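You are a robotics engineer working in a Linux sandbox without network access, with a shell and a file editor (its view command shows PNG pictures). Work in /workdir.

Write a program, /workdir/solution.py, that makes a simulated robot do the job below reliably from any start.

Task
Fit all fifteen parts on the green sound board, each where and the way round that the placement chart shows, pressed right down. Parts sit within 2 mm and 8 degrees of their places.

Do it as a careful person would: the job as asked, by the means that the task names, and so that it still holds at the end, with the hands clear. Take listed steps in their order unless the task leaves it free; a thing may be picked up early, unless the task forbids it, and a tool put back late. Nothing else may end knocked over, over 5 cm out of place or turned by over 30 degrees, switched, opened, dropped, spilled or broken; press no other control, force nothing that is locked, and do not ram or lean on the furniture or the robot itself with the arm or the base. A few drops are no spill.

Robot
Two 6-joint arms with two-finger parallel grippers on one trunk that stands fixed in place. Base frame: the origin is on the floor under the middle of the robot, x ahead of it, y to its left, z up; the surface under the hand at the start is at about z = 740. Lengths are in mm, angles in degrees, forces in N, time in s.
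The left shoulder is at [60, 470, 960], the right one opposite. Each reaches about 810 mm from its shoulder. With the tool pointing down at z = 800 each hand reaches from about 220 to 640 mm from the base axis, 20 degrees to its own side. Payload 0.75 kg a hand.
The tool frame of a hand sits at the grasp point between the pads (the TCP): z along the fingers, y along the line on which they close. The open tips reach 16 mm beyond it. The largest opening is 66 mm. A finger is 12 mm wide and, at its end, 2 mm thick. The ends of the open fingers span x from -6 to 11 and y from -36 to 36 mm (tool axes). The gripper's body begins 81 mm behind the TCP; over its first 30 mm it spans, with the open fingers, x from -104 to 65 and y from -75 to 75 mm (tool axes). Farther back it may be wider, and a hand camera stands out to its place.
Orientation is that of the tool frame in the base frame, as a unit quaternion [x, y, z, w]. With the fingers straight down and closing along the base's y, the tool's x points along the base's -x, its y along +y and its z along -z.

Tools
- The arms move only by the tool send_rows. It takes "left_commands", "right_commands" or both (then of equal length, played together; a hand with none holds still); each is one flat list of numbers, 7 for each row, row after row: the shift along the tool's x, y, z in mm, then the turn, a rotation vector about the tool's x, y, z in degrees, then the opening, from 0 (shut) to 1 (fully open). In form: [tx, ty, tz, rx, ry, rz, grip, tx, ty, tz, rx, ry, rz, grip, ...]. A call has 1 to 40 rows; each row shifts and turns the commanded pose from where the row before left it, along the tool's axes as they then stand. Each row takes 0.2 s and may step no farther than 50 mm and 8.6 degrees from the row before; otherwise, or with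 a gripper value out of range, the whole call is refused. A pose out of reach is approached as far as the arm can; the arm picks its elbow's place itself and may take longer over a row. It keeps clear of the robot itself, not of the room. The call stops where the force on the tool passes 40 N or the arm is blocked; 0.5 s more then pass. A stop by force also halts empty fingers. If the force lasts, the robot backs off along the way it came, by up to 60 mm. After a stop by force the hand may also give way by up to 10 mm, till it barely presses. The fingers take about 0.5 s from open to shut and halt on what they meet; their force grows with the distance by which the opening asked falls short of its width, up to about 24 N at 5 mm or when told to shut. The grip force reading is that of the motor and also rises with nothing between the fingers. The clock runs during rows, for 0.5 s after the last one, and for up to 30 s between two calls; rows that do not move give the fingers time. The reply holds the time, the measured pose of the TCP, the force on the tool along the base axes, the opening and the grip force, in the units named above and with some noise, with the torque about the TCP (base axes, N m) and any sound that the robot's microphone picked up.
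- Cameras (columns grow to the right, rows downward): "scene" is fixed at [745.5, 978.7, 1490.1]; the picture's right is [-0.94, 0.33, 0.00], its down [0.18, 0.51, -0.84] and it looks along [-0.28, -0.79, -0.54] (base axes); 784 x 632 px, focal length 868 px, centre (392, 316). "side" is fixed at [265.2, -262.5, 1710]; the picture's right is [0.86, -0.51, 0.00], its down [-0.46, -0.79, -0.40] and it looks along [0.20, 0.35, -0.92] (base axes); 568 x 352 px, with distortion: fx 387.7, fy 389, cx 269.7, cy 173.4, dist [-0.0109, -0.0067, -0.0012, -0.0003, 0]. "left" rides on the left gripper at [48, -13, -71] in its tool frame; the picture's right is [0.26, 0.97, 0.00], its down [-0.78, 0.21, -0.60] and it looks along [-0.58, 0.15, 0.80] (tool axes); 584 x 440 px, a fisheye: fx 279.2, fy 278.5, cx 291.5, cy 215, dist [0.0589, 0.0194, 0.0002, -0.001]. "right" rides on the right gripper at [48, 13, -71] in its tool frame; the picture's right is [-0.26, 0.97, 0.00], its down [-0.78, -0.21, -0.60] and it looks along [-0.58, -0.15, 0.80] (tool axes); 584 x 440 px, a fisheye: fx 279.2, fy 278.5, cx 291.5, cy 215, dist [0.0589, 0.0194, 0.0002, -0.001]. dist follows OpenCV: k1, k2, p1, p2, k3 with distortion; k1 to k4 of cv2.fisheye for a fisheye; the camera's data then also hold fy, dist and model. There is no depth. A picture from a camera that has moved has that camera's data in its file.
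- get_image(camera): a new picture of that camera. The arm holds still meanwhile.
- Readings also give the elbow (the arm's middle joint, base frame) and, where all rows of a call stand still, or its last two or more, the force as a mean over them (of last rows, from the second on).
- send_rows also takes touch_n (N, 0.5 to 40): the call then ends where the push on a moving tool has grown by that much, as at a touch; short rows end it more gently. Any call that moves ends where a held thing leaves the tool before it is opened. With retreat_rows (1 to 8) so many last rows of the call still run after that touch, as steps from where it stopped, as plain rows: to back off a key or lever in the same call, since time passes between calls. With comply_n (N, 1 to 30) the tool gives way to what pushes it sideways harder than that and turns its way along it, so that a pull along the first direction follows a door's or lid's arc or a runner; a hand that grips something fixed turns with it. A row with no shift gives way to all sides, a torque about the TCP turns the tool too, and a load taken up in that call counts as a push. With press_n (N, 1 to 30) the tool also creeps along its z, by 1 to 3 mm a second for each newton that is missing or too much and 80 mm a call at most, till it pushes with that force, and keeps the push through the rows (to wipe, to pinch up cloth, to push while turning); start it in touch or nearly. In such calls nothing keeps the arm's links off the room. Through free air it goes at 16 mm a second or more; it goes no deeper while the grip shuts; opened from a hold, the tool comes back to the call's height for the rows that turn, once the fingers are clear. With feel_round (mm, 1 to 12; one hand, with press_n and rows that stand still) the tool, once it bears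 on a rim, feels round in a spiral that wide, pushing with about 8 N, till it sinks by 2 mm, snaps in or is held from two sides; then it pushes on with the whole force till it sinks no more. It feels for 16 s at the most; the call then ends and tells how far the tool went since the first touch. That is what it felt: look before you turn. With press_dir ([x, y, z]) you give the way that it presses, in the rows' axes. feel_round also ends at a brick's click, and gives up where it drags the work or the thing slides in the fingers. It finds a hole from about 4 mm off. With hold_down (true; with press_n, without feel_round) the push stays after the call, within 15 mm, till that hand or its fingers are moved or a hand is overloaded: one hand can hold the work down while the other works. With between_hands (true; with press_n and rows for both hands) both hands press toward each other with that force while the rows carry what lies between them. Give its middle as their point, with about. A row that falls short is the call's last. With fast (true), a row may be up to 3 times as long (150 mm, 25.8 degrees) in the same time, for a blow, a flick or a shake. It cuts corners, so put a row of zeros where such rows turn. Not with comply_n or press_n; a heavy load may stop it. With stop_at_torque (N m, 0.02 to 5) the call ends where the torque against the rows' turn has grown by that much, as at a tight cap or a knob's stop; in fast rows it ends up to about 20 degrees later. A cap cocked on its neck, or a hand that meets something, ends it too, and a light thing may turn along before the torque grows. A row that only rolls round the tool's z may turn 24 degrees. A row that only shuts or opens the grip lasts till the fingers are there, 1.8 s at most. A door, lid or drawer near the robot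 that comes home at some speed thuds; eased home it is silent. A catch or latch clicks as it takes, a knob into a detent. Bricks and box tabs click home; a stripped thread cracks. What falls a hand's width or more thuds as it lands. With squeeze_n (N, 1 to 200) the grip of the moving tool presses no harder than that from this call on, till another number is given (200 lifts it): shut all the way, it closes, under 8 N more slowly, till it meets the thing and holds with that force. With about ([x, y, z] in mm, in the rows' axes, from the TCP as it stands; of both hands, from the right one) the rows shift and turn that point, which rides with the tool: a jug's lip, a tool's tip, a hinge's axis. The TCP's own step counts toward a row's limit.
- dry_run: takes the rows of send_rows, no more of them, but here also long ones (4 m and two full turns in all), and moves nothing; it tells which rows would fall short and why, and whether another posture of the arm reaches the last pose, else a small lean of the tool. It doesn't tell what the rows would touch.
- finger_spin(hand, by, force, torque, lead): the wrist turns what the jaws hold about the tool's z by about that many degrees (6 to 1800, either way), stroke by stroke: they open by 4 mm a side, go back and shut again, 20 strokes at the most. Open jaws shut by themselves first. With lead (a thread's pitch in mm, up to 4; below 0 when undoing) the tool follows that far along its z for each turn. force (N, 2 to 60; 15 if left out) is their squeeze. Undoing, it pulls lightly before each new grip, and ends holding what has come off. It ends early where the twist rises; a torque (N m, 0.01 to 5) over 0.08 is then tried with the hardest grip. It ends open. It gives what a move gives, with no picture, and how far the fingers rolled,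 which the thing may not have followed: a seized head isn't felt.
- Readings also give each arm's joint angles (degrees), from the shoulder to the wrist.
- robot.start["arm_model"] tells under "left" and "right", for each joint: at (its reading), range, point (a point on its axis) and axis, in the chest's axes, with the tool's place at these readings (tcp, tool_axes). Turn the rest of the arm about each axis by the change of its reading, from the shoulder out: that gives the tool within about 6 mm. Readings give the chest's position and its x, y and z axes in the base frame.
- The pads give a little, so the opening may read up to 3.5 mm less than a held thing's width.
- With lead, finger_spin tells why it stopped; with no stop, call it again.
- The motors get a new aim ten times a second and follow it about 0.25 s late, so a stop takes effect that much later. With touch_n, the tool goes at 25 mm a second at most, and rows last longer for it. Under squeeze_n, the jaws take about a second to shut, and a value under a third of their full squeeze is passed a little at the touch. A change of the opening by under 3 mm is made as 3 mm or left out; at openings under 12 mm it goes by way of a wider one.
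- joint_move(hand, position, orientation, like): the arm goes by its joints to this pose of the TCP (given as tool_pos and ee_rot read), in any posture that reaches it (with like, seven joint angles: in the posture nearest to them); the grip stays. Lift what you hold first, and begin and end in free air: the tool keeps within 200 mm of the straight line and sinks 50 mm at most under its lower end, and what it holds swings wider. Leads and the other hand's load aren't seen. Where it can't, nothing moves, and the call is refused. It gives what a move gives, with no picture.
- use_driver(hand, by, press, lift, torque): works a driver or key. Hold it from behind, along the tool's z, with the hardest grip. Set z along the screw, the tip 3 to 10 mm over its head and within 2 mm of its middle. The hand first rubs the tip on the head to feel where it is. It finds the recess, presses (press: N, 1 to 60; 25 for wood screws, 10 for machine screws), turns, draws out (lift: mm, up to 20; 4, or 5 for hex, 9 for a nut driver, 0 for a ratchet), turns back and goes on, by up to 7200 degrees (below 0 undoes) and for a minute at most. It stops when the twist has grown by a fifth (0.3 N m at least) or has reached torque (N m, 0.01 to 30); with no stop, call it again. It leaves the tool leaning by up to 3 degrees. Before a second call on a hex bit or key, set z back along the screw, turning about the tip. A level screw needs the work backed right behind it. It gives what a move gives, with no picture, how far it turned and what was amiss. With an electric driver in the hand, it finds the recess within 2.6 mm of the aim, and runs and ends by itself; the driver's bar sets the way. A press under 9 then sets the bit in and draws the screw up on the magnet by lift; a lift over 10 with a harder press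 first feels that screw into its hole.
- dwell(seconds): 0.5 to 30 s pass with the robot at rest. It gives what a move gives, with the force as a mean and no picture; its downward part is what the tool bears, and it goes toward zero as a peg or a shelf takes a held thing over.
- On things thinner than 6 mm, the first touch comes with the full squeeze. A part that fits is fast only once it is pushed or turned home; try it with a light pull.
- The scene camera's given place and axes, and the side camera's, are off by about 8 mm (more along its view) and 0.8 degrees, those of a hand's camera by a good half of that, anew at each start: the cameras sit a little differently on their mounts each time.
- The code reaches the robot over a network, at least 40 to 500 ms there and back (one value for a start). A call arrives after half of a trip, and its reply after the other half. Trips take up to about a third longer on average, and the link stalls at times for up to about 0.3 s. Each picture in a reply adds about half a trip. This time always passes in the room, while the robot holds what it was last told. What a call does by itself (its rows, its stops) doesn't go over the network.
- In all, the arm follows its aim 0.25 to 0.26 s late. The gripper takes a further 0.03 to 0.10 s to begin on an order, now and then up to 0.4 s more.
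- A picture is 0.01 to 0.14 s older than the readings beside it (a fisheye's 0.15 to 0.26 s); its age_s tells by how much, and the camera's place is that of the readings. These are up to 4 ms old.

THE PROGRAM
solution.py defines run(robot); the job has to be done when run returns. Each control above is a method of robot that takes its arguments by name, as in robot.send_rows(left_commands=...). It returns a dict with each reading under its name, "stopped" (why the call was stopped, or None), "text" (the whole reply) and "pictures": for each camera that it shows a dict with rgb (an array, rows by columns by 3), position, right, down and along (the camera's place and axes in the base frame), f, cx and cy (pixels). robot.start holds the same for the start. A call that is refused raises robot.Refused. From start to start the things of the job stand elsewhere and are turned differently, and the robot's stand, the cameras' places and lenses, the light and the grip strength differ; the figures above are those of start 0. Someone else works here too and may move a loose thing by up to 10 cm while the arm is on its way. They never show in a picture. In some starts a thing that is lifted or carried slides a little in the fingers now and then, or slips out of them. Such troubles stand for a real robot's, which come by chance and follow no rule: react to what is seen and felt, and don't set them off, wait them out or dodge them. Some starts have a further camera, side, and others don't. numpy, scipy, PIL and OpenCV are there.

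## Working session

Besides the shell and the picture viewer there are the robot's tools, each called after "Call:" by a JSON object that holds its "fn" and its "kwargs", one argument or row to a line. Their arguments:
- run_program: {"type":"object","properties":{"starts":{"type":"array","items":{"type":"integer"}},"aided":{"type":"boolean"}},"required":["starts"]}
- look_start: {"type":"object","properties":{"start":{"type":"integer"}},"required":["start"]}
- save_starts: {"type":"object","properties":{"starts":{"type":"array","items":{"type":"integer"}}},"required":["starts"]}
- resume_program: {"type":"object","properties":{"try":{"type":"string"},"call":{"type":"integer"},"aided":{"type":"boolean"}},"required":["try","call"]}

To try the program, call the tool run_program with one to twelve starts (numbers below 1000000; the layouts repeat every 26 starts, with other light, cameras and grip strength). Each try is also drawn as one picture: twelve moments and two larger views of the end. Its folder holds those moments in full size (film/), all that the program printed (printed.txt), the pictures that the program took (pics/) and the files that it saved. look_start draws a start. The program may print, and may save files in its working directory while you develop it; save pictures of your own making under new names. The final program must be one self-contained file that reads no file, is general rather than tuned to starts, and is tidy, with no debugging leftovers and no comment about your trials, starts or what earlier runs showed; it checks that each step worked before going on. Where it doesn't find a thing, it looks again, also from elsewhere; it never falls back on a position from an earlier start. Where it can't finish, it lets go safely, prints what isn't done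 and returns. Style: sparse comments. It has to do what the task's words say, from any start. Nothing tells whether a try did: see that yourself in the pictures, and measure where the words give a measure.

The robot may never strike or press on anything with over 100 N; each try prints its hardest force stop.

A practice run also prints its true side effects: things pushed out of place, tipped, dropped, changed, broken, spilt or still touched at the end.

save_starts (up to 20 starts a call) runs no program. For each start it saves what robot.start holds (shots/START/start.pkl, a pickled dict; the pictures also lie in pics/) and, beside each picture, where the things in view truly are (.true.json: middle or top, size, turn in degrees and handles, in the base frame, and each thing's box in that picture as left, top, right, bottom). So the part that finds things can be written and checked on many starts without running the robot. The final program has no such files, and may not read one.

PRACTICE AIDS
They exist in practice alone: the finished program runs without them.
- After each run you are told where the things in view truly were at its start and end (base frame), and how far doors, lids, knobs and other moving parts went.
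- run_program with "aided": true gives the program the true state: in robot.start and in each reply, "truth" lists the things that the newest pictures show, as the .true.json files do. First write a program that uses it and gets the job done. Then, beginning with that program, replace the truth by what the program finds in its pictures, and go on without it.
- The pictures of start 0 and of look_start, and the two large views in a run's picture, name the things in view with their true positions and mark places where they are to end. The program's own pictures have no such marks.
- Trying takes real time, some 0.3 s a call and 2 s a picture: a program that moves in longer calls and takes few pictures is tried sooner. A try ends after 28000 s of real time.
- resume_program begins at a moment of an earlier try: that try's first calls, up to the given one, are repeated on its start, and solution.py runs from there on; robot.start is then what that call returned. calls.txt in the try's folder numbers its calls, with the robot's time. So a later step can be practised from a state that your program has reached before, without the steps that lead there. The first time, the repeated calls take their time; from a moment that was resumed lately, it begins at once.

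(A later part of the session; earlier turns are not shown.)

Call:
{"fn": "run_program", "kwargs": {
  "starts": [35,36,38,44,46,28,32],
  "aided": true
}}

```text
start 35: the program ran to its end; ended at 791 s after 316 calls; force stops 0; side effects: none; picture: runs/036_start35/film.png
truly, at the start (base frame, mm): buzzer middle [485.0, 136.0, 749.0], turned 47.0 degrees; power jack middle [727.0, -270.0, 745.0], turned 6.0 degrees; relay middle [377.0, 10.0, 748.0], turned 45.0 degrees; terminal block middle [537.0, 161.0, 746.0], turned 140.0 degrees; terminal block middle [451.0, -216.0, 746.0], turned 81.0 degrees; film capacitor middle [440.0, -26.0, 744.0], turned 100.0 degrees; choke coil middle [570.0, -444.0, 747.0], turned -26.0 degrees; volume control middle [578.0, 0.0, 748.0], turned 147.0 degrees; audio transformer middle [633.0, -423.0, 749.0], turned -97.0 degrees; small capacitor middle [587.0, -240.0, 746.0], turned 95.0 degrees; small capacitor middle [417.0, -344.0, 746.0], turned -62.0 degrees; voice module middle [638.0, -335.0, 762.0], turned -90.0 degrees; large capacitor middle [434.0, -166.0, 749.0], turned -9.0 degrees; large capacitor middle [695.0, -385.0, 749.0], turned -84.0 degrees; amplifier module middle [385.0, -66.0, 747.0], turned 30.0 degrees; white parts tray middle [572.0, -310.0, 746.0], turned -90.0 degrees
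truly, at the end (base frame, mm): buzzer middle [308.0, 67.0, 749.0], turned 14.0 degrees; power jack middle [727.0, -270.0, 745.0], turned 6.0 degrees; relay middle [377.0, 10.0, 748.0], turned 45.0 degrees; terminal block middle [537.0, 161.0, 746.0], turned 140.0 degrees; terminal block middle [451.0, -216.0, 746.0], turned 81.0 degrees; film capacitor middle [440.0, -26.0, 744.0], turned 100.0 degrees; choke coil middle [570.0, -444.0, 747.0], turned -26.0 degrees; volume control middle [578.0, 0.0, 748.0], turned 147.0 degrees; audio transformer middle [633.0, -423.0, 749.0], turned -97.0 degrees; small capacitor middle [587.0, -240.0, 746.0], turned 95.0 degrees; small capacitor middle [417.0, -344.0, 746.0], turned -62.0 degrees; voice module middle [638.0, -335.0, 762.0], turned -90.0 degrees; large capacitor middle [434.0, -166.0, 749.0], turned -9.0 degrees; large capacitor middle [695.0, -385.0, 749.0], turned -84.0 degrees; amplifier module middle [385.0, -66.0, 747.0], turned 30.0 degrees; pink parts tray middle [572.0, 70.0, 746.0], turned -90.0 degrees
seated 0 steps 5 setbacks 1 16 min

start 36: the program ran to its end; ended at 859 s after 430 calls; force stops 1, the hardest at 40 N; side effects: none; picture: runs/036_start36/film.png
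truly, at the start (base frame, mm): buzzer middle [393.0, -17.0, 749.0], turned 73.0 degrees; power jack middle [593.0, -150.0, 745.0], turned -88.0 degrees; relay middle [356.0, 280.0, 748.0], turned 145.0 degrees; terminal block middle [644.0, 223.0, 749.0], turned 179.0 degrees; terminal block middle [658.0, -118.0, 746.0], turned -113.0 degrees; film capacitor middle [294.0, -272.0, 744.0], turned 32.0 degrees; choke coil middle [303.0, -150.0, 747.0], turned 175.0 degrees; volume control middle [461.0, 267.0, 747.0], turned -176.0 degrees; audio transformer middle [671.0, -307.0, 749.0], turned -86.0 degrees; small capacitor middle [427.0, 151.0, 746.0], turned -59.0 degrees; small capacitor middle [344.0, -72.0, 746.0], turned -122.0 degrees; voice module middle [592.0, -253.0, 762.0], turned -91.0 degrees; large capacitor middle [337.0, 42.0, 749.0], turned -66.0 degrees; large capacitor middle [625.0, 40.0, 749.0], turned -38.0 degrees; amplifier module middle [621.0, -46.0, 747.0], turned -45.0 degrees; white parts tray middle [527.0, -227.0, 746.0], turned -91.0 degrees
truly, at the end (base frame, mm): buzzer middle [393.0, -17.0, 749.0], turned 73.0 degrees; power jack middle [593.0, -150.0, 745.0], turned -88.0 degrees; relay middle [356.0, 280.0, 748.0], turned 145.0 degrees; terminal block middle [644.0, 223.0, 749.0], turned 179.0 degrees; terminal block middle [658.0, -118.0, 746.0], turned -113.0 degrees; film capacitor middle [294.0, -272.0, 744.0], turned 32.0 degrees; choke coil middle [357.0, -156.0, 748.0], turned -152.0 degrees; volume control middle [461.0, 267.0, 747.0], turned -176.0 degrees; audio transformer middle [671.0, -307.0, 749.0], turned -86.0 degrees; small capacitor middle [427.0, 151.0, 746.0], turned -59.0 degrees; small capacitor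 middle [344.0, -72.0, 746.0], turned -122.0 degrees; voice module middle [592.0, -253.0, 762.0], turned -91.0 degrees; large capacitor middle [337.0, 42.0, 749.0], turned -66.0 degrees; large capacitor middle [625.0, 40.0, 749.0], turned -38.0 degrees; amplifier module middle [621.0, -46.0, 747.0], turned -45.0 degrees; white parts tray middle [527.0, -227.0, 746.0], turned -91.0 degrees
seated 0 steps 3 setbacks 1 20 min

start 38: the program ran to its end; ended at 662 s after 308 calls; force stops 0; side effects: none; picture: runs/036_start38/film.png
truly, at the start (base frame, mm): buzzer middle [579.0, 270.0, 749.0], turned -122.0 degrees; power jack middle [387.0, -6.0, 745.0], turned 90.0 degrees; relay middle [521.0, 301.0, 748.0], turned -137.0 degrees; terminal block middle [642.0, 185.0, 746.0], turned -6.0 degrees; terminal block middle [639.0, 282.0, 746.0], turned 114.0 degrees; film capacitor middle [548.0, -317.0, 744.0], turned 157.0 degrees; choke coil middle [404.0, -241.0, 747.0], turned 15.0 degrees; volume control middle [459.0, 294.0, 747.0], turned -146.0 degrees; audio transformer middle [383.0, -105.0, 749.0], turned -175.0 degrees; small capacitor middle [403.0, 108.0, 746.0], turned -45.0 degrees; small capacitor middle [432.0, 56.0, 746.0], turned 71.0 degrees; voice module middle [597.0, -226.0, 762.0], turned -88.0 degrees; large capacitor middle [637.0, 92.0, 749.0], turned -5.0 degrees; large capacitor middle [647.0, -322.0, 749.0], turned -123.0 degrees; amplifier module middle [617.0, 10.0, 748.0], turned 140.0 degrees; minus key middle [456.0, 400.0, 755.0], turned -109.0 degrees
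truly, at the end (base frame, mm): buzzer middle [579.0, 270.0, 749.0], turned -122.0 degrees; power jack middle [387.0, -6.0, 745.0], turned 90.0 degrees; relay middle [521.0, 301.0, 748.0], turned -137.0 degrees; terminal block middle [642.0, 185.0, 746.0], turned -6.0 degrees; terminal block middle [639.0, 282.0, 746.0], turned 114.0 degrees; film capacitor middle [548.0, -317.0, 744.0], turned 157.0 degrees; choke coil middle [309.0, 16.0, 748.0], turned 127.0 degrees; volume control middle [459.0, 294.0, 747.0], turned -146.0 degrees; audio transformer middle [383.0, -105.0, 749.0], turned -175.0 degrees; small capacitor middle [403.0, 108.0, 746.0], turned -45.0 degrees; small capacitor middle [432.0, 56.0, 746.0], turned 71.0 degrees; voice module middle [597.0, -226.0, 762.0], turned -88.0 degrees; large capacitor middle [637.0, 92.0, 749.0], turned -5.0 degrees; large capacitor middle [647.0, -322.0, 749.0], turned -123.0 degrees; amplifier module middle [617.0, 10.0, 748.0], turned 140.0 degrees; pink parts tray middle [522.0, 170.0, 746.0], turned -90.0 degrees
seated 0 steps 4 setbacks 0 15 min

start 44: the program ran to its end; ended at 502 s after 271 calls; force stops 0; side effects: none; picture: runs/036_start44/film.png
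truly, at the start (base frame, mm): buzzer middle [365.0, 11.0, 749.0], turned -167.0 degrees; power jack middle [403.0, -60.0, 745.0], turned 66.0 degrees; relay middle [576.0, 275.0, 748.0], turned -30.0 degrees; terminal block middle [438.0, 303.0, 746.0], turned 62.0 degrees; terminal block middle [384.0, 169.0, 746.0], turned 64.0 degrees; film capacitor middle [587.0, -139.0, 744.0], turned -166.0 degrees; choke coil middle [706.0, -225.0, 747.0], turned -120.0 degrees; volume control middle [262.0, 157.0, 747.0], turned -92.0 degrees; audio transformer middle [647.0, -311.0, 749.0], turned 125.0 degrees; small capacitor middle [395.0, -106.0, 746.0], turned -180.0 degrees; small capacitor middle [472.0, -135.0, 746.0], turned 4.0 degrees; voice module middle [588.0, -235.0, 762.0], turned -90.0 degrees; large capacitor middle [614.0, -57.0, 749.0], turned 0.0 degrees; large capacitor middle [307.0, -41.0, 749.0], turned -77.0 degrees; amplifier module middle [507.0, -319.0, 747.0], turned -44.0 degrees; white parts tray middle [522.0, -210.0, 746.0], turned -90.0 degrees
truly, at the end (base frame, mm): buzzer middle [365.0, 11.0, 749.0], turned -167.0 degrees; power jack middle [403.0, -60.0, 745.0], turned 66.0 degrees; relay middle [576.0, 275.0, 748.0], turned -30.0 degrees; terminal block middle [438.0, 303.0, 746.0], turned 62.0 degrees; terminal block middle [384.0, 169.0, 746.0], turned 64.0 degrees; film capacitor middle [587.0, -139.0, 744.0], turned -166.0 degrees; choke coil middle [706.0, -225.0, 747.0], turned -120.0 degrees; volume control middle [262.0, 157.0, 747.0], turned -92.0 degrees; audio transformer middle [647.0, -311.0, 749.0], turned 125.0 degrees; small capacitor middle [518.0, -21.0, 761.0], turned -90.0 degrees; small capacitor middle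 [472.0, -135.0, 746.0], turned 4.0 degrees; voice module middle [588.0, -235.0, 762.0], turned -90.0 degrees; large capacitor middle [614.0, -57.0, 749.0], turned 0.0 degrees; large capacitor middle [307.0, -41.0, 749.0], turned -77.0 degrees; amplifier module middle [507.0, -319.0, 747.0], turned -44.0 degrees; white parts tray middle [522.0, -210.0, 746.0], turned -90.0 degrees
seated 1 steps 2 setbacks 0 12 min

start 46: the program ran to its end; ended at 451 s after 264 calls; force stops 0; side effects: none; picture: runs/036_start46/film.png
truly, at the start (base frame, mm): buzzer middle [640.0, -119.0, 749.0], turned -121.0 degrees; power jack middle [644.0, -290.0, 745.0], turned -19.0 degrees; relay middle [351.0, -96.0, 748.0], turned -155.0 degrees; terminal block middle [494.0, 166.0, 746.0], turned 102.0 degrees; terminal block middle [283.0, -17.0, 746.0], turned -116.0 degrees; film capacitor middle [423.0, -215.0, 744.0], turned -21.0 degrees; choke coil middle [531.0, -241.0, 747.0], turned -41.0 degrees; volume control middle [367.0, -159.0, 747.0], turned 157.0 degrees; audio transformer middle [503.0, -427.0, 749.0], turned -22.0 degrees; small capacitor middle [372.0, 128.0, 746.0], turned -76.0 degrees; small capacitor middle [651.0, -81.0, 746.0], turned 168.0 degrees; voice module middle [588.0, -335.0, 762.0], turned -90.0 degrees; large capacitor middle [376.0, -22.0, 749.0], turned 60.0 degrees; large capacitor middle [658.0, -183.0, 749.0], turned -111.0 degrees; amplifier module middle [346.0, -241.0, 747.0], turned -111.0 degrees; minus key middle [456.0, 300.0, 755.0], turned -109.0 degrees
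truly, at the end (base frame, mm): buzzer middle [640.0, -119.0, 749.0], turned -121.0 degrees; power jack middle [644.0, -290.0, 745.0], turned -19.0 degrees; relay middle [351.0, -96.0, 748.0], turned -155.0 degrees; terminal block middle [494.0, 166.0, 746.0], turned 102.0 degrees; terminal block middle [279.0, -14.0, 746.0], turned -116.0 degrees; film capacitor middle [423.0, -215.0, 744.0], turned -21.0 degrees; choke coil middle [531.0, -241.0, 747.0], turned -41.0 degrees; volume control middle [367.0, -159.0, 747.0], turned 157.0 degrees; audio transformer middle [503.0, -427.0, 749.0], turned -22.0 degrees; small capacitor middle [518.0, -188.0, 761.0], turned -90.0 degrees; small capacitor middle [651.0, -81.0, 746.0], turned 168.0 degrees; voice module middle [588.0, -335.0, 762.0], turned -90.0 degrees; large capacitor middle [376.0, -22.0, 749.0], turned 60.0 degrees; large capacitor middle [658.0, -183.0, 749.0], turned -111.0 degrees; amplifier module middle [346.0, -241.0, 747.0], turned -111.0 degrees; white parts tray middle [522.0, -310.0, 746.0], turned -90.0 degrees
seated 1 steps 2 setbacks 0 11 min

start 28: the program ran to its end; ended at 349 s after 109 calls; force stops 0; side effects: none; picture: runs/036_start28/film.png
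truly, at the start (base frame, mm): buzzer middle [429.0, -76.0, 748.0], turned 91.0 degrees; power jack middle [321.0, -40.0, 745.0], turned -138.0 degrees; relay middle [383.0, 216.0, 748.0], turned -83.0 degrees; terminal block middle [617.0, 286.0, 746.0], turned -168.0 degrees; terminal block middle [567.0, 314.0, 746.0], turned 68.0 degrees; film capacitor middle [340.0, -1.0, 744.0], turned 81.0 degrees; choke coil middle [621.0, -319.0, 747.0], turned 157.0 degrees; volume control middle [519.0, 256.0, 747.0], turned 25.0 degrees; audio transformer middle [499.0, -336.0, 749.0], turned 144.0 degrees; small capacitor middle [580.0, 108.0, 746.0], turned -179.0 degrees; small capacitor middle [639.0, 66.0, 746.0], turned 62.0 degrees; voice module middle [639.0, -218.0, 762.0], turned -90.0 degrees; large capacitor middle [436.0, 306.0, 749.0], turned -62.0 degrees; large capacitor middle [302.0, -204.0, 749.0], turned -30.0 degrees; amplifier module middle [424.0, -154.0, 747.0], turned 31.0 degrees; pink parts tray middle [522.0, 170.0, 746.0], turned -90.0 degrees
truly, at the end (base frame, mm): buzzer middle [303.0, 77.0, 749.0], turned -60.0 degrees; power jack middle [321.0, -40.0, 745.0], turned -138.0 degrees; relay middle [383.0, 216.0, 748.0], turned -83.0 degrees; terminal block middle [617.0, 286.0, 746.0], turned -168.0 degrees; terminal block middle [567.0, 314.0, 746.0], turned 68.0 degrees; film capacitor middle [340.0, -1.0, 744.0], turned 81.0 degrees; choke coil middle [621.0, -319.0, 747.0], turned 157.0 degrees; volume control middle [519.0, 256.0, 747.0], turned 25.0 degrees; audio transformer middle [499.0, -336.0, 749.0], turned 144.0 degrees; small capacitor middle [580.0, 108.0, 746.0], turned -179.0 degrees; small capacitor middle [639.0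, 66.0, 746.0], turned 62.0 degrees; voice module middle [639.0, -218.0, 762.0], turned -90.0 degrees; large capacitor middle [436.0, 306.0, 749.0], turned -62.0 degrees; large capacitor middle [302.0, -204.0, 749.0], turned -30.0 degrees; amplifier module middle [424.0, -154.0, 747.0], turned 31.0 degrees; pink parts tray middle [522.0, 170.0, 746.0], turned -90.0 degrees
seated 0 steps 3 setbacks 3 8 min

start 32: the program ran to its end; ended at 638 s after 300 calls; force stops 2, the hardest at 40 N; side effects: none; picture: runs/036_start32/film.png
truly, at the start (base frame, mm): buzzer middle [343.0, 9.0, 749.0], turned -16.0 degrees; power jack middle [335.0, -205.0, 745.0], turned 176.0 degrees; relay middle [384.0, -32.0, 748.0], turned 169.0 degrees; terminal block middle [627.0, -110.0, 746.0], turned 140.0 degrees; terminal block middle [329.0, -29.0, 746.0], turned 5.0 degrees; film capacitor middle [457.0, -421.0, 744.0], turned 144.0 degrees; choke coil middle [599.0, -417.0, 747.0], turned 23.0 degrees; volume control middle [617.0, -212.0, 747.0], turned -169.0 degrees; audio transformer middle [393.0, -251.0, 749.0], turned -103.0 degrees; small capacitor middle [435.0, -111.0, 746.0], turned -72.0 degrees; small capacitor middle [314.0, -164.0, 746.0], turned -3.0 degrees; voice module middle [588.0, -335.0, 762.0], turned -90.0 degrees; large capacitor middle [551.0, 181.0, 749.0], turned -123.0 degrees; large capacitor middle [551.0, -415.0, 749.0], turned -94.0 degrees; amplifier module middle [392.0, -155.0, 747.0], turned 24.0 degrees; white parts tray middle [522.0, -310.0, 746.0], turned -90.0 degrees
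truly, at the end (base frame, mm): buzzer middle [343.0, 9.0, 749.0], turned -16.0 degrees; power jack middle [335.0, -205.0, 745.0], turned 176.0 degrees; relay middle [384.0, -32.0, 748.0], turned 169.0 degrees; terminal block middle [627.0, -110.0, 746.0], turned 140.0 degrees; terminal block middle [329.0, -29.0, 746.0], turned 5.0 degrees; film capacitor middle [457.0, -421.0, 744.0], turned 144.0 degrees; choke coil middle [599.0, -417.0, 747.0], turned 23.0 degrees; volume control middle [617.0, -212.0, 747.0], turned -169.0 degrees; audio transformer middle [393.0, -251.0, 749.0], turned -103.0 degrees; small capacitor middle [435.0, -111.0, 746.0], turned -72.0 degrees; small capacitor middle [314.0, -164.0, 746.0], turned -3.0 degrees; voice module middle [588.0, -335.0, 762.0], turned -90.0 degrees; large capacitor middle [551.0, 181.0, 749.0], turned -123.0 degrees; large capacitor middle [551.0, -415.0, 749.0], turned -94.0 degrees; amplifier module middle [503.0, -122.0, 761.0], turned -113.0 degrees; pink parts tray middle [522.0, 70.0, 746.0], turned -90.0 degrees
seated 0 steps 5 setbacks 1 13 min
```

```bash
cd /workdir; for s in 35 36 38 44 46 28 32; do echo == $s; grep -v 'inspect\|survey' runs/036_start$s/log.txt | cut -c1-200 | sed 's/^\[\([0-9]*\) [0-9]*m\]/\1/'; done
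```

```text
== 35
2 BZ1 via left cost 2.6 lean 45 open 24 at [-88. 256.  -4.] tilt 0 roll 164 yaw -41
24 BZ1 FIT right cost 0.3 lean 45 open 24 at [-259.    3.   -6.] tilt 90 roll -16 yaw 135
42  show [ 0.1 -0.2  0.7 -9.1  0.3 11.3]
48 TRIAL BZ1 right az -9 yaw 5.0 tilt 2 err [-0.3  0.3  0.1]
67  push no -0.1 0.0 0.9 1.1 1.2 1.6 (2)5.7 6.7 7.8 9.4 10.1 10.7 10.6 F 17 xy [-3.4  1. ] q2 49
68    after (array([-3. ,  0. ,  3.3]), (17, -1.0))
73    pulled [(7, -6), (15, -5), (24, -6), (35, -5)] w 15.9 (array([-3. ,  0. , 39.3]), (17, 0.0))
80  show [ 5.6  0.3 -4.5 -1.1 17.3  0.1]
80 !! the buzzer cannot be fitted as it is held: laying it aside
92 BZ1 FIT right cost 0.1 lean 50 open 24 at [-282.   78.   -5.] tilt 72 roll -6 yaw -89
95 short ["right hand out of reach, approached as far as the arm can: row 12 (row 12: the arm would meet the robot's body; short by 4.0 mm and 3.0 degrees)"]
95 !! the right arm did not get where it was sent
131 BZ1 via left cost 2.6 lean 52 open 24 at [-283.   75.   -5.] tilt 90 roll -15 yaw -90
144  lower [-0.6  0.8 -1.1]
157 BZ1 FIT right cost 0.2 lean 52 open 24 at [-263.  188.   -6.] tilt 90 roll -15 yaw -75
180 TRIAL BZ1 right az -8 yaw 4.0 tilt 1 err [ 0.3  0.3 -2.4]
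188  lower [0.3 1.  2. ]
208  push no -2.0 -1.5 -1.0 0.5 2.0 3.6 (2)5.5 6.0 (3.2)6.4 6.7 (4.4)8.1 8.4 (5.6)8.6 (3.2)8.6 (6.8)8.5 (2)8.6 (4.4)8.5 8.5 8.5 F 17 xy [-0.9  0.1] q2 47
209    after (array([-1. ,  0. ,  2.3]), (6, 1.0))
214    pulled [(0, -15), (13, -5), (20, -6), (31, -5)] w 15.6 (array([-1. , -3. , 33.3]), (11, 0.0))
221  show [ 3.4  0.6 -1.6 -3.9  9.3  2.3]
226 TRIAL BZ1 right az 2 yaw 1.0 tilt 2 err [-0.2  0.4 -0.1]
232  lower [-0.7 -1.5  0.2]
254  push no 0.9 1.7 3.3 6.2 6.3 6.4 (2)6.3 (4)6.1 (-2)6.2 (-4)6.2 (6)6.4 (8)6.4 (10)6.2 (12)6.1 (-6)6.3 (-8)6.3 (-10)6.3 (-12)6.2 (0)6.0 6.0 6.1 F 17 xy [ 0.4 -0.9] q2 48
255    after (array([0. , 0. , 1.3]), (4, 2.0))
260    pulled [(1, -11), (16, -4), (24, -4), (36, -4)] w 15.6 (array([ 1. ,  3. , 37.3]), (3, 2.0))
265 TRIAL BZ1 right az -9 yaw -7.0 tilt 2 err [ 0.8  0.4 -0.6]
293  push no -0.4 0.5 0.6 0.6 0.6 0.6 (2)0.7 (4)0.7 (-2)1.0 (-4)1.0 (6)1.0 (8)1.0 (10)0.9 (12)1.0 (-6)2.2 2.2 (-4.8)2.1 (-7.2)2.1 (-3.6)1.8 (-8.4)2.4 (-6)2.4 2.3 2.3 F 17 xy [ 1.5 -2. ] q2 52
294    after (array([ 1. , -2. ,  6.3]), (9, -4.0))
299    pulled [(5, -5), (13, -4), (21, -4), (32, -5)] w 15.6 (array([ 0. , -4. , 39.3]), (9, -5.0))
306  show [ 0.2  0.4 -1.4  0.4 -8.7 -2.6]
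306 !! the buzzer cannot be fitted as it is held: laying it aside
314  lower [-1.5 -1.1 -0.4]
316 stopped early
316 end; seated 0
== 36
2 L1 FIT right cost 2.0 lean 40 open 18 at [-219. -130.   -7.] tilt 90 roll 99 yaw -4
20  show [ 0.7  0.5 -1.2 -7.9  0.5 -4.2]
25 TRIAL L1 right az 78 yaw 4.0 tilt 0 err [ 1.1  1.5 -0.3]
32  lower [-0.3  1.1  0.2]
44  push SNAP -0.8 -0.6 0.1 0.8 1.1 1.4 (2)1.9 (4)2.2 2.3 (5.2)2.4 (2.8)7.5 F 13 xy [-0.3 -1. ] q2 58
45    after (array([0., 0., 0.]), (3, 1.0))
47 heard ['heard: pop']
50    pulled [(0, -12), (11, -6), (19, -6), (30, -6)] w 13.6 (array([ 1., -3., 31.]), (13, 1.0))
57  show [ -1.7   0.3   1.2   2.5 -12.9   0.6]
62 TRIAL L1 right az 82 yaw 1.0 tilt 1 err [-0.   1.  -2.2]
75  lower [0.2 1.  0.6]
83  push SNAP -0.1 0.3 0.2 2.1 4.3 4.8 (2)6.5 F 13 xy [-0.2 -1. ] q2 59
84    after (array([0., 0., 0.]), (1, 1.0))
86 heard ['heard: pop']
89    pulled [(1, -8), (10, -5), (18, -5), (28, -4)] w 13.6 (array([-2., -4., 27.]), (14, 1.0))
96  show [ -0.9   0.2   1.9   1.3 -13.2  -0.3]
101 TRIAL L1 right az 77 yaw -7.0 tilt 1 err [ 0.5  0.9 -1.3]
105  lower [1.1 0.7 4.1]
106    after (array([ 1.,  1., 11.]), (1, -7.0))
111    pulled [(0, -5), (6, -4), (18, -4), (30, -5)] w 13.6 (array([ 1., -1., 41.]), (1, -7.0))
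116 TRIAL L1 right az 85 yaw 1.0 tilt 1 err [ 0.7  0.5 -1.3]
147  push no 0.5 0.7 0.5 0.9 2.6 4.3 (2)4.5 (4)4.6 (-2)4.7 (-4)4.8 (6)6.5 6.5 (7.2)-1.0 (4.8)5.1 (8.4)-14.4 (3.6)0.2 (6)0.4 0.4 0.5 F 17 xy [-5.2 -3.6] q2 70
148    after (array([-6.,  2., 11.]), (2, 1.0))
153    pulled [(0, -4), (5, -3), (12, -4), (23, -4)] w 12.4 (array([-9.,  0., 34.]), (3, 1.0))
158 TRIAL L1 right az 87 yaw -3.0 tilt 3 err [ 0.9  4.9 -0.3]
163  lower [-1.   0.4  0. ]
174 !! the right arm stopped: stopped in row 3 (right hand): the force on the tool passed its limit at 40 N (the readings are from after the stop); the commanded pose is now the measured one
206 L1 via right cost 2.8 lean 52 open 22 at [ 4. 74.  8.] tilt 90 roll 75 yaw 76
230 L1 FIT right cost 0.2 lean 45 open 22 at [-165. -132.   -6.] tilt 90 roll 75 yaw -60
253 TRIAL L1 right az 81 yaw 4.0 tilt 2 err [-0.2  1.3 -1.9]
262  lower [0.9 1.1 1.2]
267  push no -0.7 -0.7 -0.5 -0.5 F 9 xy [ 0.6 -1.3] q2 57
268    after (array([ 0., -1.,  6.]), (1, 4.0))
273    pulled [(1, -6), (7, -5), (16, -6), (27, -5)] w 13.6 (array([-4., -5., 34.]), (1, 4.0))
278 TRIAL L1 right az 77 yaw 0.0 tilt 2 err [-0.7  1.4 -1.8]
288  lower [-0.6  2.1  0.3]
296  push SNAP -0.7 -0.7 0.1 0.3 2.4 6.0 (2)6.7 F 13 xy [ 0.  -1.4] q2 57
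297    after (array([ 0., -1.,  0.]), (6, 1.0))
299 heard ['heard: pop']
302    pulled [(1, -11), (13, -5), (21, -5), (31, -6)] w 13.6 (array([ 1., -3., 31.]), (10, 0.0))
309  show [ 0.7  0.3  1.6  0.4  6.5 -1.9]
314 TRIAL L1 right az 72 yaw -7.0 tilt 3 err [-0.1  0.5 -0.8]
326  lower [0.3 1.2 0.3]
331  push no -0.4 -0.3 -0.0 -0.1 F 9 xy [-0.2 -0.6] q2 55
332    after (array([0., 0., 7.]), (6, -6.0))
337    pulled [(4, -4), (10, -5), (21, -5), (32, -5)] w 13.6 (array([-1., -2., 40.]), (5, -6.0))
349 TRIAL L1 right az 81 yaw 2.0 tilt 2 err [-0.2  0.3 -0.8]
365  push SNAP -0.2 -0.2 0.4 0.3 0.5 0.5 (2)1.7 1.7 (3.2)2.0 (0.8)6.1 6.5 (2)7.0 F 13 xy [-0.1 -1.8] q2 61
366    after (array([ 0., -1.,  0.]), (6, 1.0))
368 heard ['heard: pop']
371    pulled [(1, -10), (12, -5), (22, -5), (35, -4)] w 13.6 (array([ 1., -1., 35.]), (11, 0.0))
378  show [1.6 0.1 0.1 0.4 8.9 0.2]
383 TRIAL L1 right az 77 yaw -3.0 tilt 2 err [ 0.4  1.3 -0.5]
407  push SNAP -0.9 -0.6 -0.4 -0.3 -0.2 -0.3 (2)1.1 1.5 (3.2)6.4 6.6 (4.4)6.7 (2)6.6 (5.6)6.9 F 13 xy [ 0.  -1.7] q2 63
408    after (array([ 0., -1.,  0.]), (6, 2.0))
410 heard ['heard: pop']
413    pulled [(1, -9), (13, -3), (22, -4), (32, -4)] w 13.6 (array([ 0., -2., 32.]), (11, 1.0))
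420  show [ 1.8  0.2  1.1 -1.2 10.9  2.2]
420 !! the choke cannot be fitted as it is held: laying it aside
428  lower [-1.3 -0.5  0.1]
430 stopped early
430 end; seated 0
== 38
2 L1 FIT right cost 0.8 lean 38 open 22 at [-130. -216.   -7.] tilt 90 roll -89 yaw -168
11  lower [1.  0.5 0.2]
20  show [ 2.7 -0.3  0.9  9.5  0.8  8.4]
20 !! the choke cannot be fitted as it is held: laying it aside
31  lower [-0.7  1.1  0.2]
33 L1 FIT left cost 0.2 lean 45 open 22 at [-203.  170.   -7.] tilt 90 roll -76 yaw -105
57 TRIAL L1 left az -78 yaw 4.0 tilt 1 err [-0.2 -0.6 -0.5]
66  lower [-0.1 -1.3 -0.1]
76  push SNAP -0.5 0.1 0.3 1.4 1.5 1.5 (2)1.6 (4)1.8 (-2)6.8 F 13 xy [-0.2  1.3] q2 54
77    after (array([0., 1., 0.]), (4, -1.0))
79 heard ['heard: pop']
82    pulled [(1, -12), (15, -5), (23, -4), (35, -5)] w 13.8 (array([ 1.,  2., 35.]), (10, 0.0))
89  show [ 0.8 -0.1  1.3  0.   7.9  0.7]
94 TRIAL L1 left az -82 yaw 0.0 tilt 1 err [-0.1  1.1 -0.8]
105  lower [ 0.2 -1.6  0.3]
111  push SNAP -0.9 0.9 2.3 4.6 6.5 F 11 xy [-0.3  2.7] q2 56
112    after (array([0., 1., 0.]), (6, 0.0))
114 heard ['heard: pop']
117    pulled [(1, -9), (12, -6), (19, -5), (29, -5)] w 13.8 (array([ 0.,  6., 29.]), (15, 0.0))
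124  show [ 1.3 -0.3  3.2  0.  14.7  0.8]
129 TRIAL L1 left az -90 yaw -7.0 tilt 1 err [-0.3 -0.  -1.2]
134  lower [-0.8 -1.2  0.1]
142  push SNAP -0.4 -0.4 0.3 1.4 3.0 6.4 (2)8.5 F 13 xy [-0.1  1.9] q2 63
143    after (array([0., 1., 0.]), (4, 0.0))
145 heard ['heard: pop']
148    pulled [(2, -6), (11, -3), (21, -4), (32, -4)] w 13.8 (array([ 0.,  0., 32.]), (13, -1.0))
155  show [ 3.2 -0.2 -1.   0.3 13.9  2.2]
155 !! the choke cannot be fitted as it is held: laying it aside
168 L1 FIT left cost 0.2 lean 17 open 22 at [-215.   44.   -3.] tilt 55 roll -85 yaw 30
176  confirm False [0. 0. 0. 0. 0. 0.] 1.5
176 L1 FIT left cost 0.2 lean 45 open 22 at [-212.   48.   -7.] tilt 90 roll -66 yaw 32
200 TRIAL L1 left az -67 yaw 4.0 tilt 1 err [ 0.3  0.  -0. ]
216  push SNAP -0.1 -0.0 0.3 1.2 1.7 1.8 (2)1.8 (4)2.0 (-2)7.6 F 13 xy [-0.6  2. ] q2 52
217    after (array([0., 1., 0.]), (6, -1.0))
219 heard ['heard: pop']
222    pulled [(1, -14), (15, -5), (23, -5), (35, -5)] w 13.5 (array([-1.,  1., 35.]), (10, 0.0))
229  show [ 1.6 -0.5 -0.3  3.2  8.9 -1.4]
234 TRIAL L1 left az -58 yaw 0.0 tilt 2 err [-0.3  0.1 -1.2]
249  push SNAP -0.2 1.4 1.3 1.7 6.0 6.1 (2)6.6 F 13 xy [-0.8  2.8] q2 51
250    after (array([-1.,  1.,  0.]), (7, 1.0))
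252 heard ['heard: pop']
255    pulled [(1, -12), (15, -4), (22, -4), (33, -4)] w 13.5 (array([-1.,  2., 33.]), (16, -1.0))
262  show [ 2.1  0.2  2.3 -1.5 14.6  0.4]
267 TRIAL L1 left az -58 yaw -7.0 tilt 2 err [ 0.8  0.5 -0.1]
285  push SNAP 0.3 0.3 0.4 0.4 2.0 2.7 (2)7.3 7.3 (3.2)7.9 F 13 xy [-0.8  1.2] q2 57
286    after (array([-1.,  1.,  0.]), (6, 0.0))
289 heard ['heard: pop']
291    pulled [(0, -9), (1, -12), (18, -4), (32, -4)] w 13.8 (array([ 0.,  0., 32.]), (16, -1.0))
298  show [ 2.8 -0.1 -0.  -0.9 14.3  2.6]
298 !! the choke cannot be fitted as it is held: laying it aside
308 stopped early
308 end; seated 0
== 44
2 C3 via right cost 2.2 lean 18 open 20 at [-127.  -87.   -7.] tilt 90 roll 91 yaw 0
25 C3 FIT right cost 0.2 lean 45 open 20 at [-228.   83.   -7.] tilt 90 roll 91 yaw -60
43  show [-0.2 -0.1 -0.5 10.7 -0.5 -9. ]
48 TRIAL C3 right az 82 yaw 4.0 tilt 1 err [ 0.2  0.8 -0.5]
53  lower [0.3 1.3 0.2]
58  push no -0.0 -0.1 0.0 0.1 F 9 xy [-0.5  1.5] q2 55
59    after (array([0., 2., 7.]), (2, 5.0))
64    pulled [(5, -4), (14, -5), (22, -5), (33, -4)] w 11.7 (array([-1.,  1., 40.]), (2, 5.0))
69 TRIAL C3 right az 78 yaw 0.0 tilt 1 err [ 0.3  0.6 -0.4]
79  push SNAP 0.5 0.9 1.2 3.7 7.2 F 11 xy [-0.1 -0.4] q2 54
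80    after (array([0., 0., 0.]), (2, 0.0))
82 heard ['heard: pop']
85    pulled [(1, -10), (14, -5), (22, -5), (33, -5)] w 11.7 (array([-2.,  2., 33.]), (2, 0.0))
90 TRIAL C3 right az 71 yaw -7.0 tilt 1 err [-0.1  0.5 -0.3]
98  lower [ 2.3 -1.8  0.3]
103  push no -0.2 -0.1 -0.1 0.0 F 9 xy [ 1.9 -1.4] q2 51
104    after (array([ 2., -1.,  7.]), (3, -7.0))
109    pulled [(5, -5), (14, -5), (22, -5), (32, -6)] w 11.7 (array([ 1., -2., 39.]), (2, -7.0))
114 TRIAL C3 right az 79 yaw 1.0 tilt 1 err [-0.1  0.3 -0.2]
129  push SNAP -0.8 -0.5 0.3 0.4 0.5 1.2 (2)1.3 (4)1.5 (-2)7.1 F 13 xy [-0.2 -1.4] q2 54
130    after (array([0., 0., 0.]), (1, 0.0))
132 heard ['heard: pop']
135    pulled [(1, -11), (14, -6), (22, -5), (34, -5)] w 11.7 (array([-1.,  0., 33.]), (2, 1.0))
140 TRIAL C3 right az 75 yaw -3.0 tilt 2 err [ 0.2  1.2 -0.1]
154  push SNAP -0.7 -0.0 0.8 0.8 1.1 4.0 (2)7.6 F 13 xy [-0.2 -0.7] q2 54
155    after (array([ 0., -1.,  0.]), (3, 0.0))
157 heard ['heard: pop']
160    pulled [(2, -11), (16, -8), (24, -6), (36, -5)] w 11.7 (array([ 0.,  0., 35.]), (4, 0.0))
172 TRIAL C3 right az 87 yaw 10.0 tilt 1 err [-0.6  1.  -0.3]
182  lower [-0.8  1.6  0.4]
202  push no -0.8 -0.4 -0.2 -0.3 -0.3 -0.3 (2)0.1 (4)0.2 (-2)0.7 0.8 (-0.8)1.4 1.4 (0.4)1.5 (-2)1.6 (1.6)1.7 (-3.2)1.7 (-0.8)1.9 1.9 2.0 F 17 xy [-0.  -0.6] q2 57
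203    after (array([0., 0., 6.]), (2, 6.0))
208    pulled [(3, -5), (12, -5), (21, -4), (33, -4)] w 11.7 (array([ 0., -2., 38.]), (2, 5.0))
213 TRIAL C3 right az 82 yaw 0.0 tilt 2 err [-0.3  1.3 -0.3]
231  push SNAP 1.0 1.9 3.3 7.3 F 9 xy [-0.2 -1.3] q2 55
232    after (array([ 0., -1.,  0.]), (4, 0.0))
234 heard ['heard: pop']
237    pulled [(1, -12), (15, -6), (23, -5), (35, -6)] w 11.7 (array([ 0., -2., 35.]), (7, 0.0))
249 TRIAL C3 right az 80 yaw -2.0 tilt 1 err [ 0.1  1.1 -0.7]
261  lower [0.5 1.  0.1]
268  push SNAP 0.2 1.2 1.7 2.2 2.9 6.7 F 13 xy [ 0. -2.] q2 54
269    after (array([ 0., -1.,  0.]), (6, -1.0))
271 stopped early
271 end; seated 1
== 46
2 C4 via left cost 2.1 lean 0 open 20 at [-151.  248.   -7.] tilt 90 roll 90 yaw 104
21  lower [ 1.3 -0.9 -0.1]
23 C4 FIT right cost 0.1 lean 45 open 20 at [-231.   87.   -7.] tilt 90 roll 90 yaw -75
46  show [ 0.4  0.6 -1.7  7.6  0.2 -9.9]
51 TRIAL C4 right az 85 yaw 4.0 tilt 2 err [-1.   0.5 -1.7]
60  lower [0.7 1.5 1. ]
70  push SNAP -1.1 -0.3 -0.3 -0.2 -0.1 -0.1 (2)-0.1 (4)0.3 (-2)5.9 F 13 xy [ 0.3 -1.9] q2 45
71    after (array([ 0., -1.,  0.]), (3, 0.0))
73 heard ['heard: pop']
76    pulled [(2, -11), (11, -5), (18, -5), (31, -5)] w 11.5 (array([-2., -5., 30.]), (4, 1.0))
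83  show [-2.4  0.5  0.6 -0.6  7.6 -1.2]
88 TRIAL C4 right az 84 yaw 1.0 tilt 4 err [-0.2  2.7  0.7]
99  push SNAP -0.1 1.2 2.3 3.8 7.6 F 11 xy [ 0.5 -1.4] q2 43
100    after (array([0., 0., 0.]), (3, 1.0))
101 heard ['heard: pop']
105    pulled [(8, -5), (17, -5), (25, -4), (37, -4)] w 11.5 (array([-1.,  1., 37.]), (3, 0.0))
117 TRIAL C4 right az 75 yaw -7.0 tilt 5 err [1.3 2.1 0.6]
134  push SNAP -0.2 -0.1 0.7 0.8 0.9 1.0 (2)1.2 (4)2.8 7.4 F 13 xy [ 0.4 -1.1] q2 43
135    after (array([0., 0., 0.]), (4, -1.0))
136 heard ['heard: pop']
140    pulled [(10, -4), (18, -5), (26, -5), (37, -4)] w 11.5 (array([-1.,  1., 37.]), (2, -1.0))
145 TRIAL C4 right az 83 yaw 2.0 tilt 2 err [0.7 2.9 0.2]
160  push SNAP 1.0 1.7 2.0 2.5 7.4 F 11 xy [ 0.3 -2. ] q2 43
161    after (array([0., 0., 0.]), (2, 1.0))
162 heard ['heard: pop']
166    pulled [(9, -4), (17, -5), (24, -4), (36, -4)] w 11.5 (array([-2.,  1., 35.]), (1, 1.0))
171 TRIAL C4 right az 78 yaw -3.0 tilt 1 err [1.1 2.5 0.7]
187  push SNAP 0.5 1.0 1.7 1.7 2.0 2.4 (2)7.7 F 13 xy [ 0.5 -2.4] q2 42
188    after (array([0., 0., 0.]), (1, -1.0))
190 heard ['heard: pop']
193    pulled [(2, -9), (16, -5), (25, -4), (36, -4)] w 11.5 (array([ 0., -1., 35.]), (1, -1.0))
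205 TRIAL C4 right az 90 yaw 10.0 tilt 2 err [0.4 1.5 0.2]
217  push no -0.2 -0.6 -0.4 -0.4 F 9 xy [ 0.5 -0.8] q2 45
218    after (array([0., 0., 7.]), (2, 9.0))
223    pulled [(8, -5), (16, -4), (23, -4), (36, -4)] w 11.5 (array([-1., -1., 43.]), (2, 10.0))
228 TRIAL C4 right az 80 yaw 0.0 tilt 2 err [0.4 2.  0.4]
239  push SNAP 0.6 1.6 3.1 4.6 7.5 F 11 xy [ 0.  -1.1] q2 43
240    after (array([ 0., -1.,  0.]), (1, 0.0))
242 heard ['heard: pop']
245    pulled [(3, -12), (17, -5), (24, -5), (36, -4)] w 11.5 (array([ 0.,  1., 35.]), (1, 0.0))
250 TRIAL C4 right az 78 yaw -2.0 tilt 2 err [0.2 1.2 0.4]
255  lower [-1.1  0.2 -0.7]
261  push SNAP 0.2 0.7 1.5 3.9 7.4 F 11 xy [-0.3 -2. ] q2 42
262    after (array([ 0., -1.,  0.]), (2, -1.0))
264 stopped early
264 end; seated 1
== 28
2 BZ1 FIT right cost 0.3 lean 52 open 24 at [-94. -56.  -6.] tilt 90 roll 32 yaw -179
10 !! the buzzer is no longer where it was
50 short ["right hand out of reach, approached as far as the arm can: row 9 (row 9: the arm would meet the robot's body; short by 9.0 mm and 2.0 degrees)"]
52 short ["right hand out of reach, approached as far as the arm can: row 20 (row 20: the arm would meet the robot's body; short by 2.0 mm and 8.0 degrees)"]
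52 !! the right arm did not get where it was sent
52 BZ1 via left cost 2.5 lean 52 open 24 at [-145.  -28.   -6.] tilt 90 roll -8 yaw 100
67 short ["left hand out of reach, approached as far as the arm can: row 1 (row 1: the arm would meet the robot's body; short by 6.0 mm and 0.0 degrees)"]
67  lower [ 0.6 -0.1 16.7]
67 !! something is in the way of the buzzer: laying it aside
70 short ["left hand out of reach, approached as far as the arm can: row 4 (row 4: the arm would meet the robot's body; short by 4.0 mm and 0.0 degrees)"]
71 short ["left hand out of reach, approached as far as the arm can: row 1 (row 1: the arm would meet the robot's body; short by 6.0 mm and 0.0 degrees)"]
71  lower [ 0.3 -0.8 16. ]
71 !! something is in the way of the buzzer
72 short ["left hand out of reach, approached as far as the arm can: row 1 (row 1: the arm would meet the robot's body; short by 7.0 mm and 0.0 degrees)"]
105 BZ1 FIT right cost 0.3 lean 52 open 24 at [-219.   96.   -6.] tilt 90 roll -13 yaw -149
109  lower [ 0.7  3.8 18.6]
109 !! the fingers did not get down round the buzzer
109 stopped early
109 end; seated 0
== 32
2 U1 via right cost 4.2 lean 23 open 31 at [-131.  -28.   -7.] tilt 105 roll 180 yaw -68
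29 U1 via left cost 2.2 lean 52 open 31 at [-197.  193.    3.] tilt 180 roll -90 yaw -135
38  lower [-0.6 -0.9  0.2]
49 U1 FIT right cost 0.1 lean 45 open 31 at [-194.  193.   -7.] tilt 90 roll -0 yaw -165
58  lower [ 0.7 -1.1  0.2]
67  show [ -3.6   0.9  -6.6   1.  -30.4  -3.7]
67 !! the amplifier cannot be fitted as it is held: laying it aside
76 U1 via left cost 2.3 lean 11 open 31 at [-194.  193.    1.] tilt 120 roll -4 yaw -162
92  lower [ 1.7 -4.3  7.1]
92 !! something is in the way of the amplifier: laying it aside
100  lower [ 1.9 -2.8  2.9]
102 U1 FIT right cost 0.1 lean 45 open 31 at [-196.  193.   -7.] tilt 90 roll -0 yaw -75
113  lower [-1.3 -0.1  0.4]
127 TRIAL U1 right az 1 yaw 2.0 tilt 1 err [ 0.1  0.7 -0.8]
137  lower [-0.3  1.4  0.4]
149  push SNAP -0.9 -1.0 -0.5 -0.0 0.2 1.0 (1.2)1.2 (-1.2)5.5 5.6 (0)5.6 (-2.4)6.1 F 13 xy [ 0.  -0.2] q2 58
150    after (array([ 0.1, -1. , -0.4]), (3, 0.0))
152 heard ['heard: pop']
155    pulled [(0, -11), (12, -5), (19, -5), (32, -5)] w 22.7 (array([ 2.1, -6. , 32.6]), (5, 0.0))
167 TRIAL U1 right az -0 yaw 0.0 tilt 2 err [-0.3  0.3 -0.1]
173  lower [0.4 1.2 0.3]
178  push no -0.4 -0.5 -0.7 -0.4 F 9 xy [-1.  -0.2] q2 57
179    after (array([-0.9, -1. ,  5.6]), (5, 0.0))
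184    pulled [(7, -4), (15, -6), (24, -4), (36, -4)] w 22.7 (array([-2.9, -2. , 41.6]), (5, 1.0))
196 TRIAL U1 right az -4 yaw -2.0 tilt 1 err [-0.3 -0.1 -1.4]
206  lower [-0.2  2.5  0.1]
211  push no -0.5 -0.6 -0.6 -0.7 F 9 xy [-1.1  1.3] q2 60
212    after (array([-0.9,  2. ,  6.6]), (1, -1.0))
217    pulled [(6, -5), (15, -4), (22, -5), (34, -5)] w 22.7 (array([-2.9,  0. , 41.6]), (0, -1.0))
222 TRIAL U1 right az -2 yaw 1.0 tilt 0 err [-0.1  0.4 -1.4]
234  lower [0.3 0.9 0.9]
243  push SNAP -1.3 -0.3 -0.4 -0.6 -0.5 -0.4 (1.2)-0.2 (-1.2)5.6 F 13 xy [-0.4 -1.2] q2 59
244    after (array([ 0.1, -1. , -0.4]), (3, 0.0))
248 !! the right arm stopped: stopped in row 4 (right hand): the force on the tool passed its limit at 40 N (the readings are from after the stop); the commanded pose is now the measured one: la
249 !! the right arm stopped: stopped in row 5 (right hand): the force on the tool passed its limit at 40 N (the readings are from after the stop); the commanded pose is now the measured one
251 heard ['heard: pop']
300 stopped early
300 end; seated 0
```

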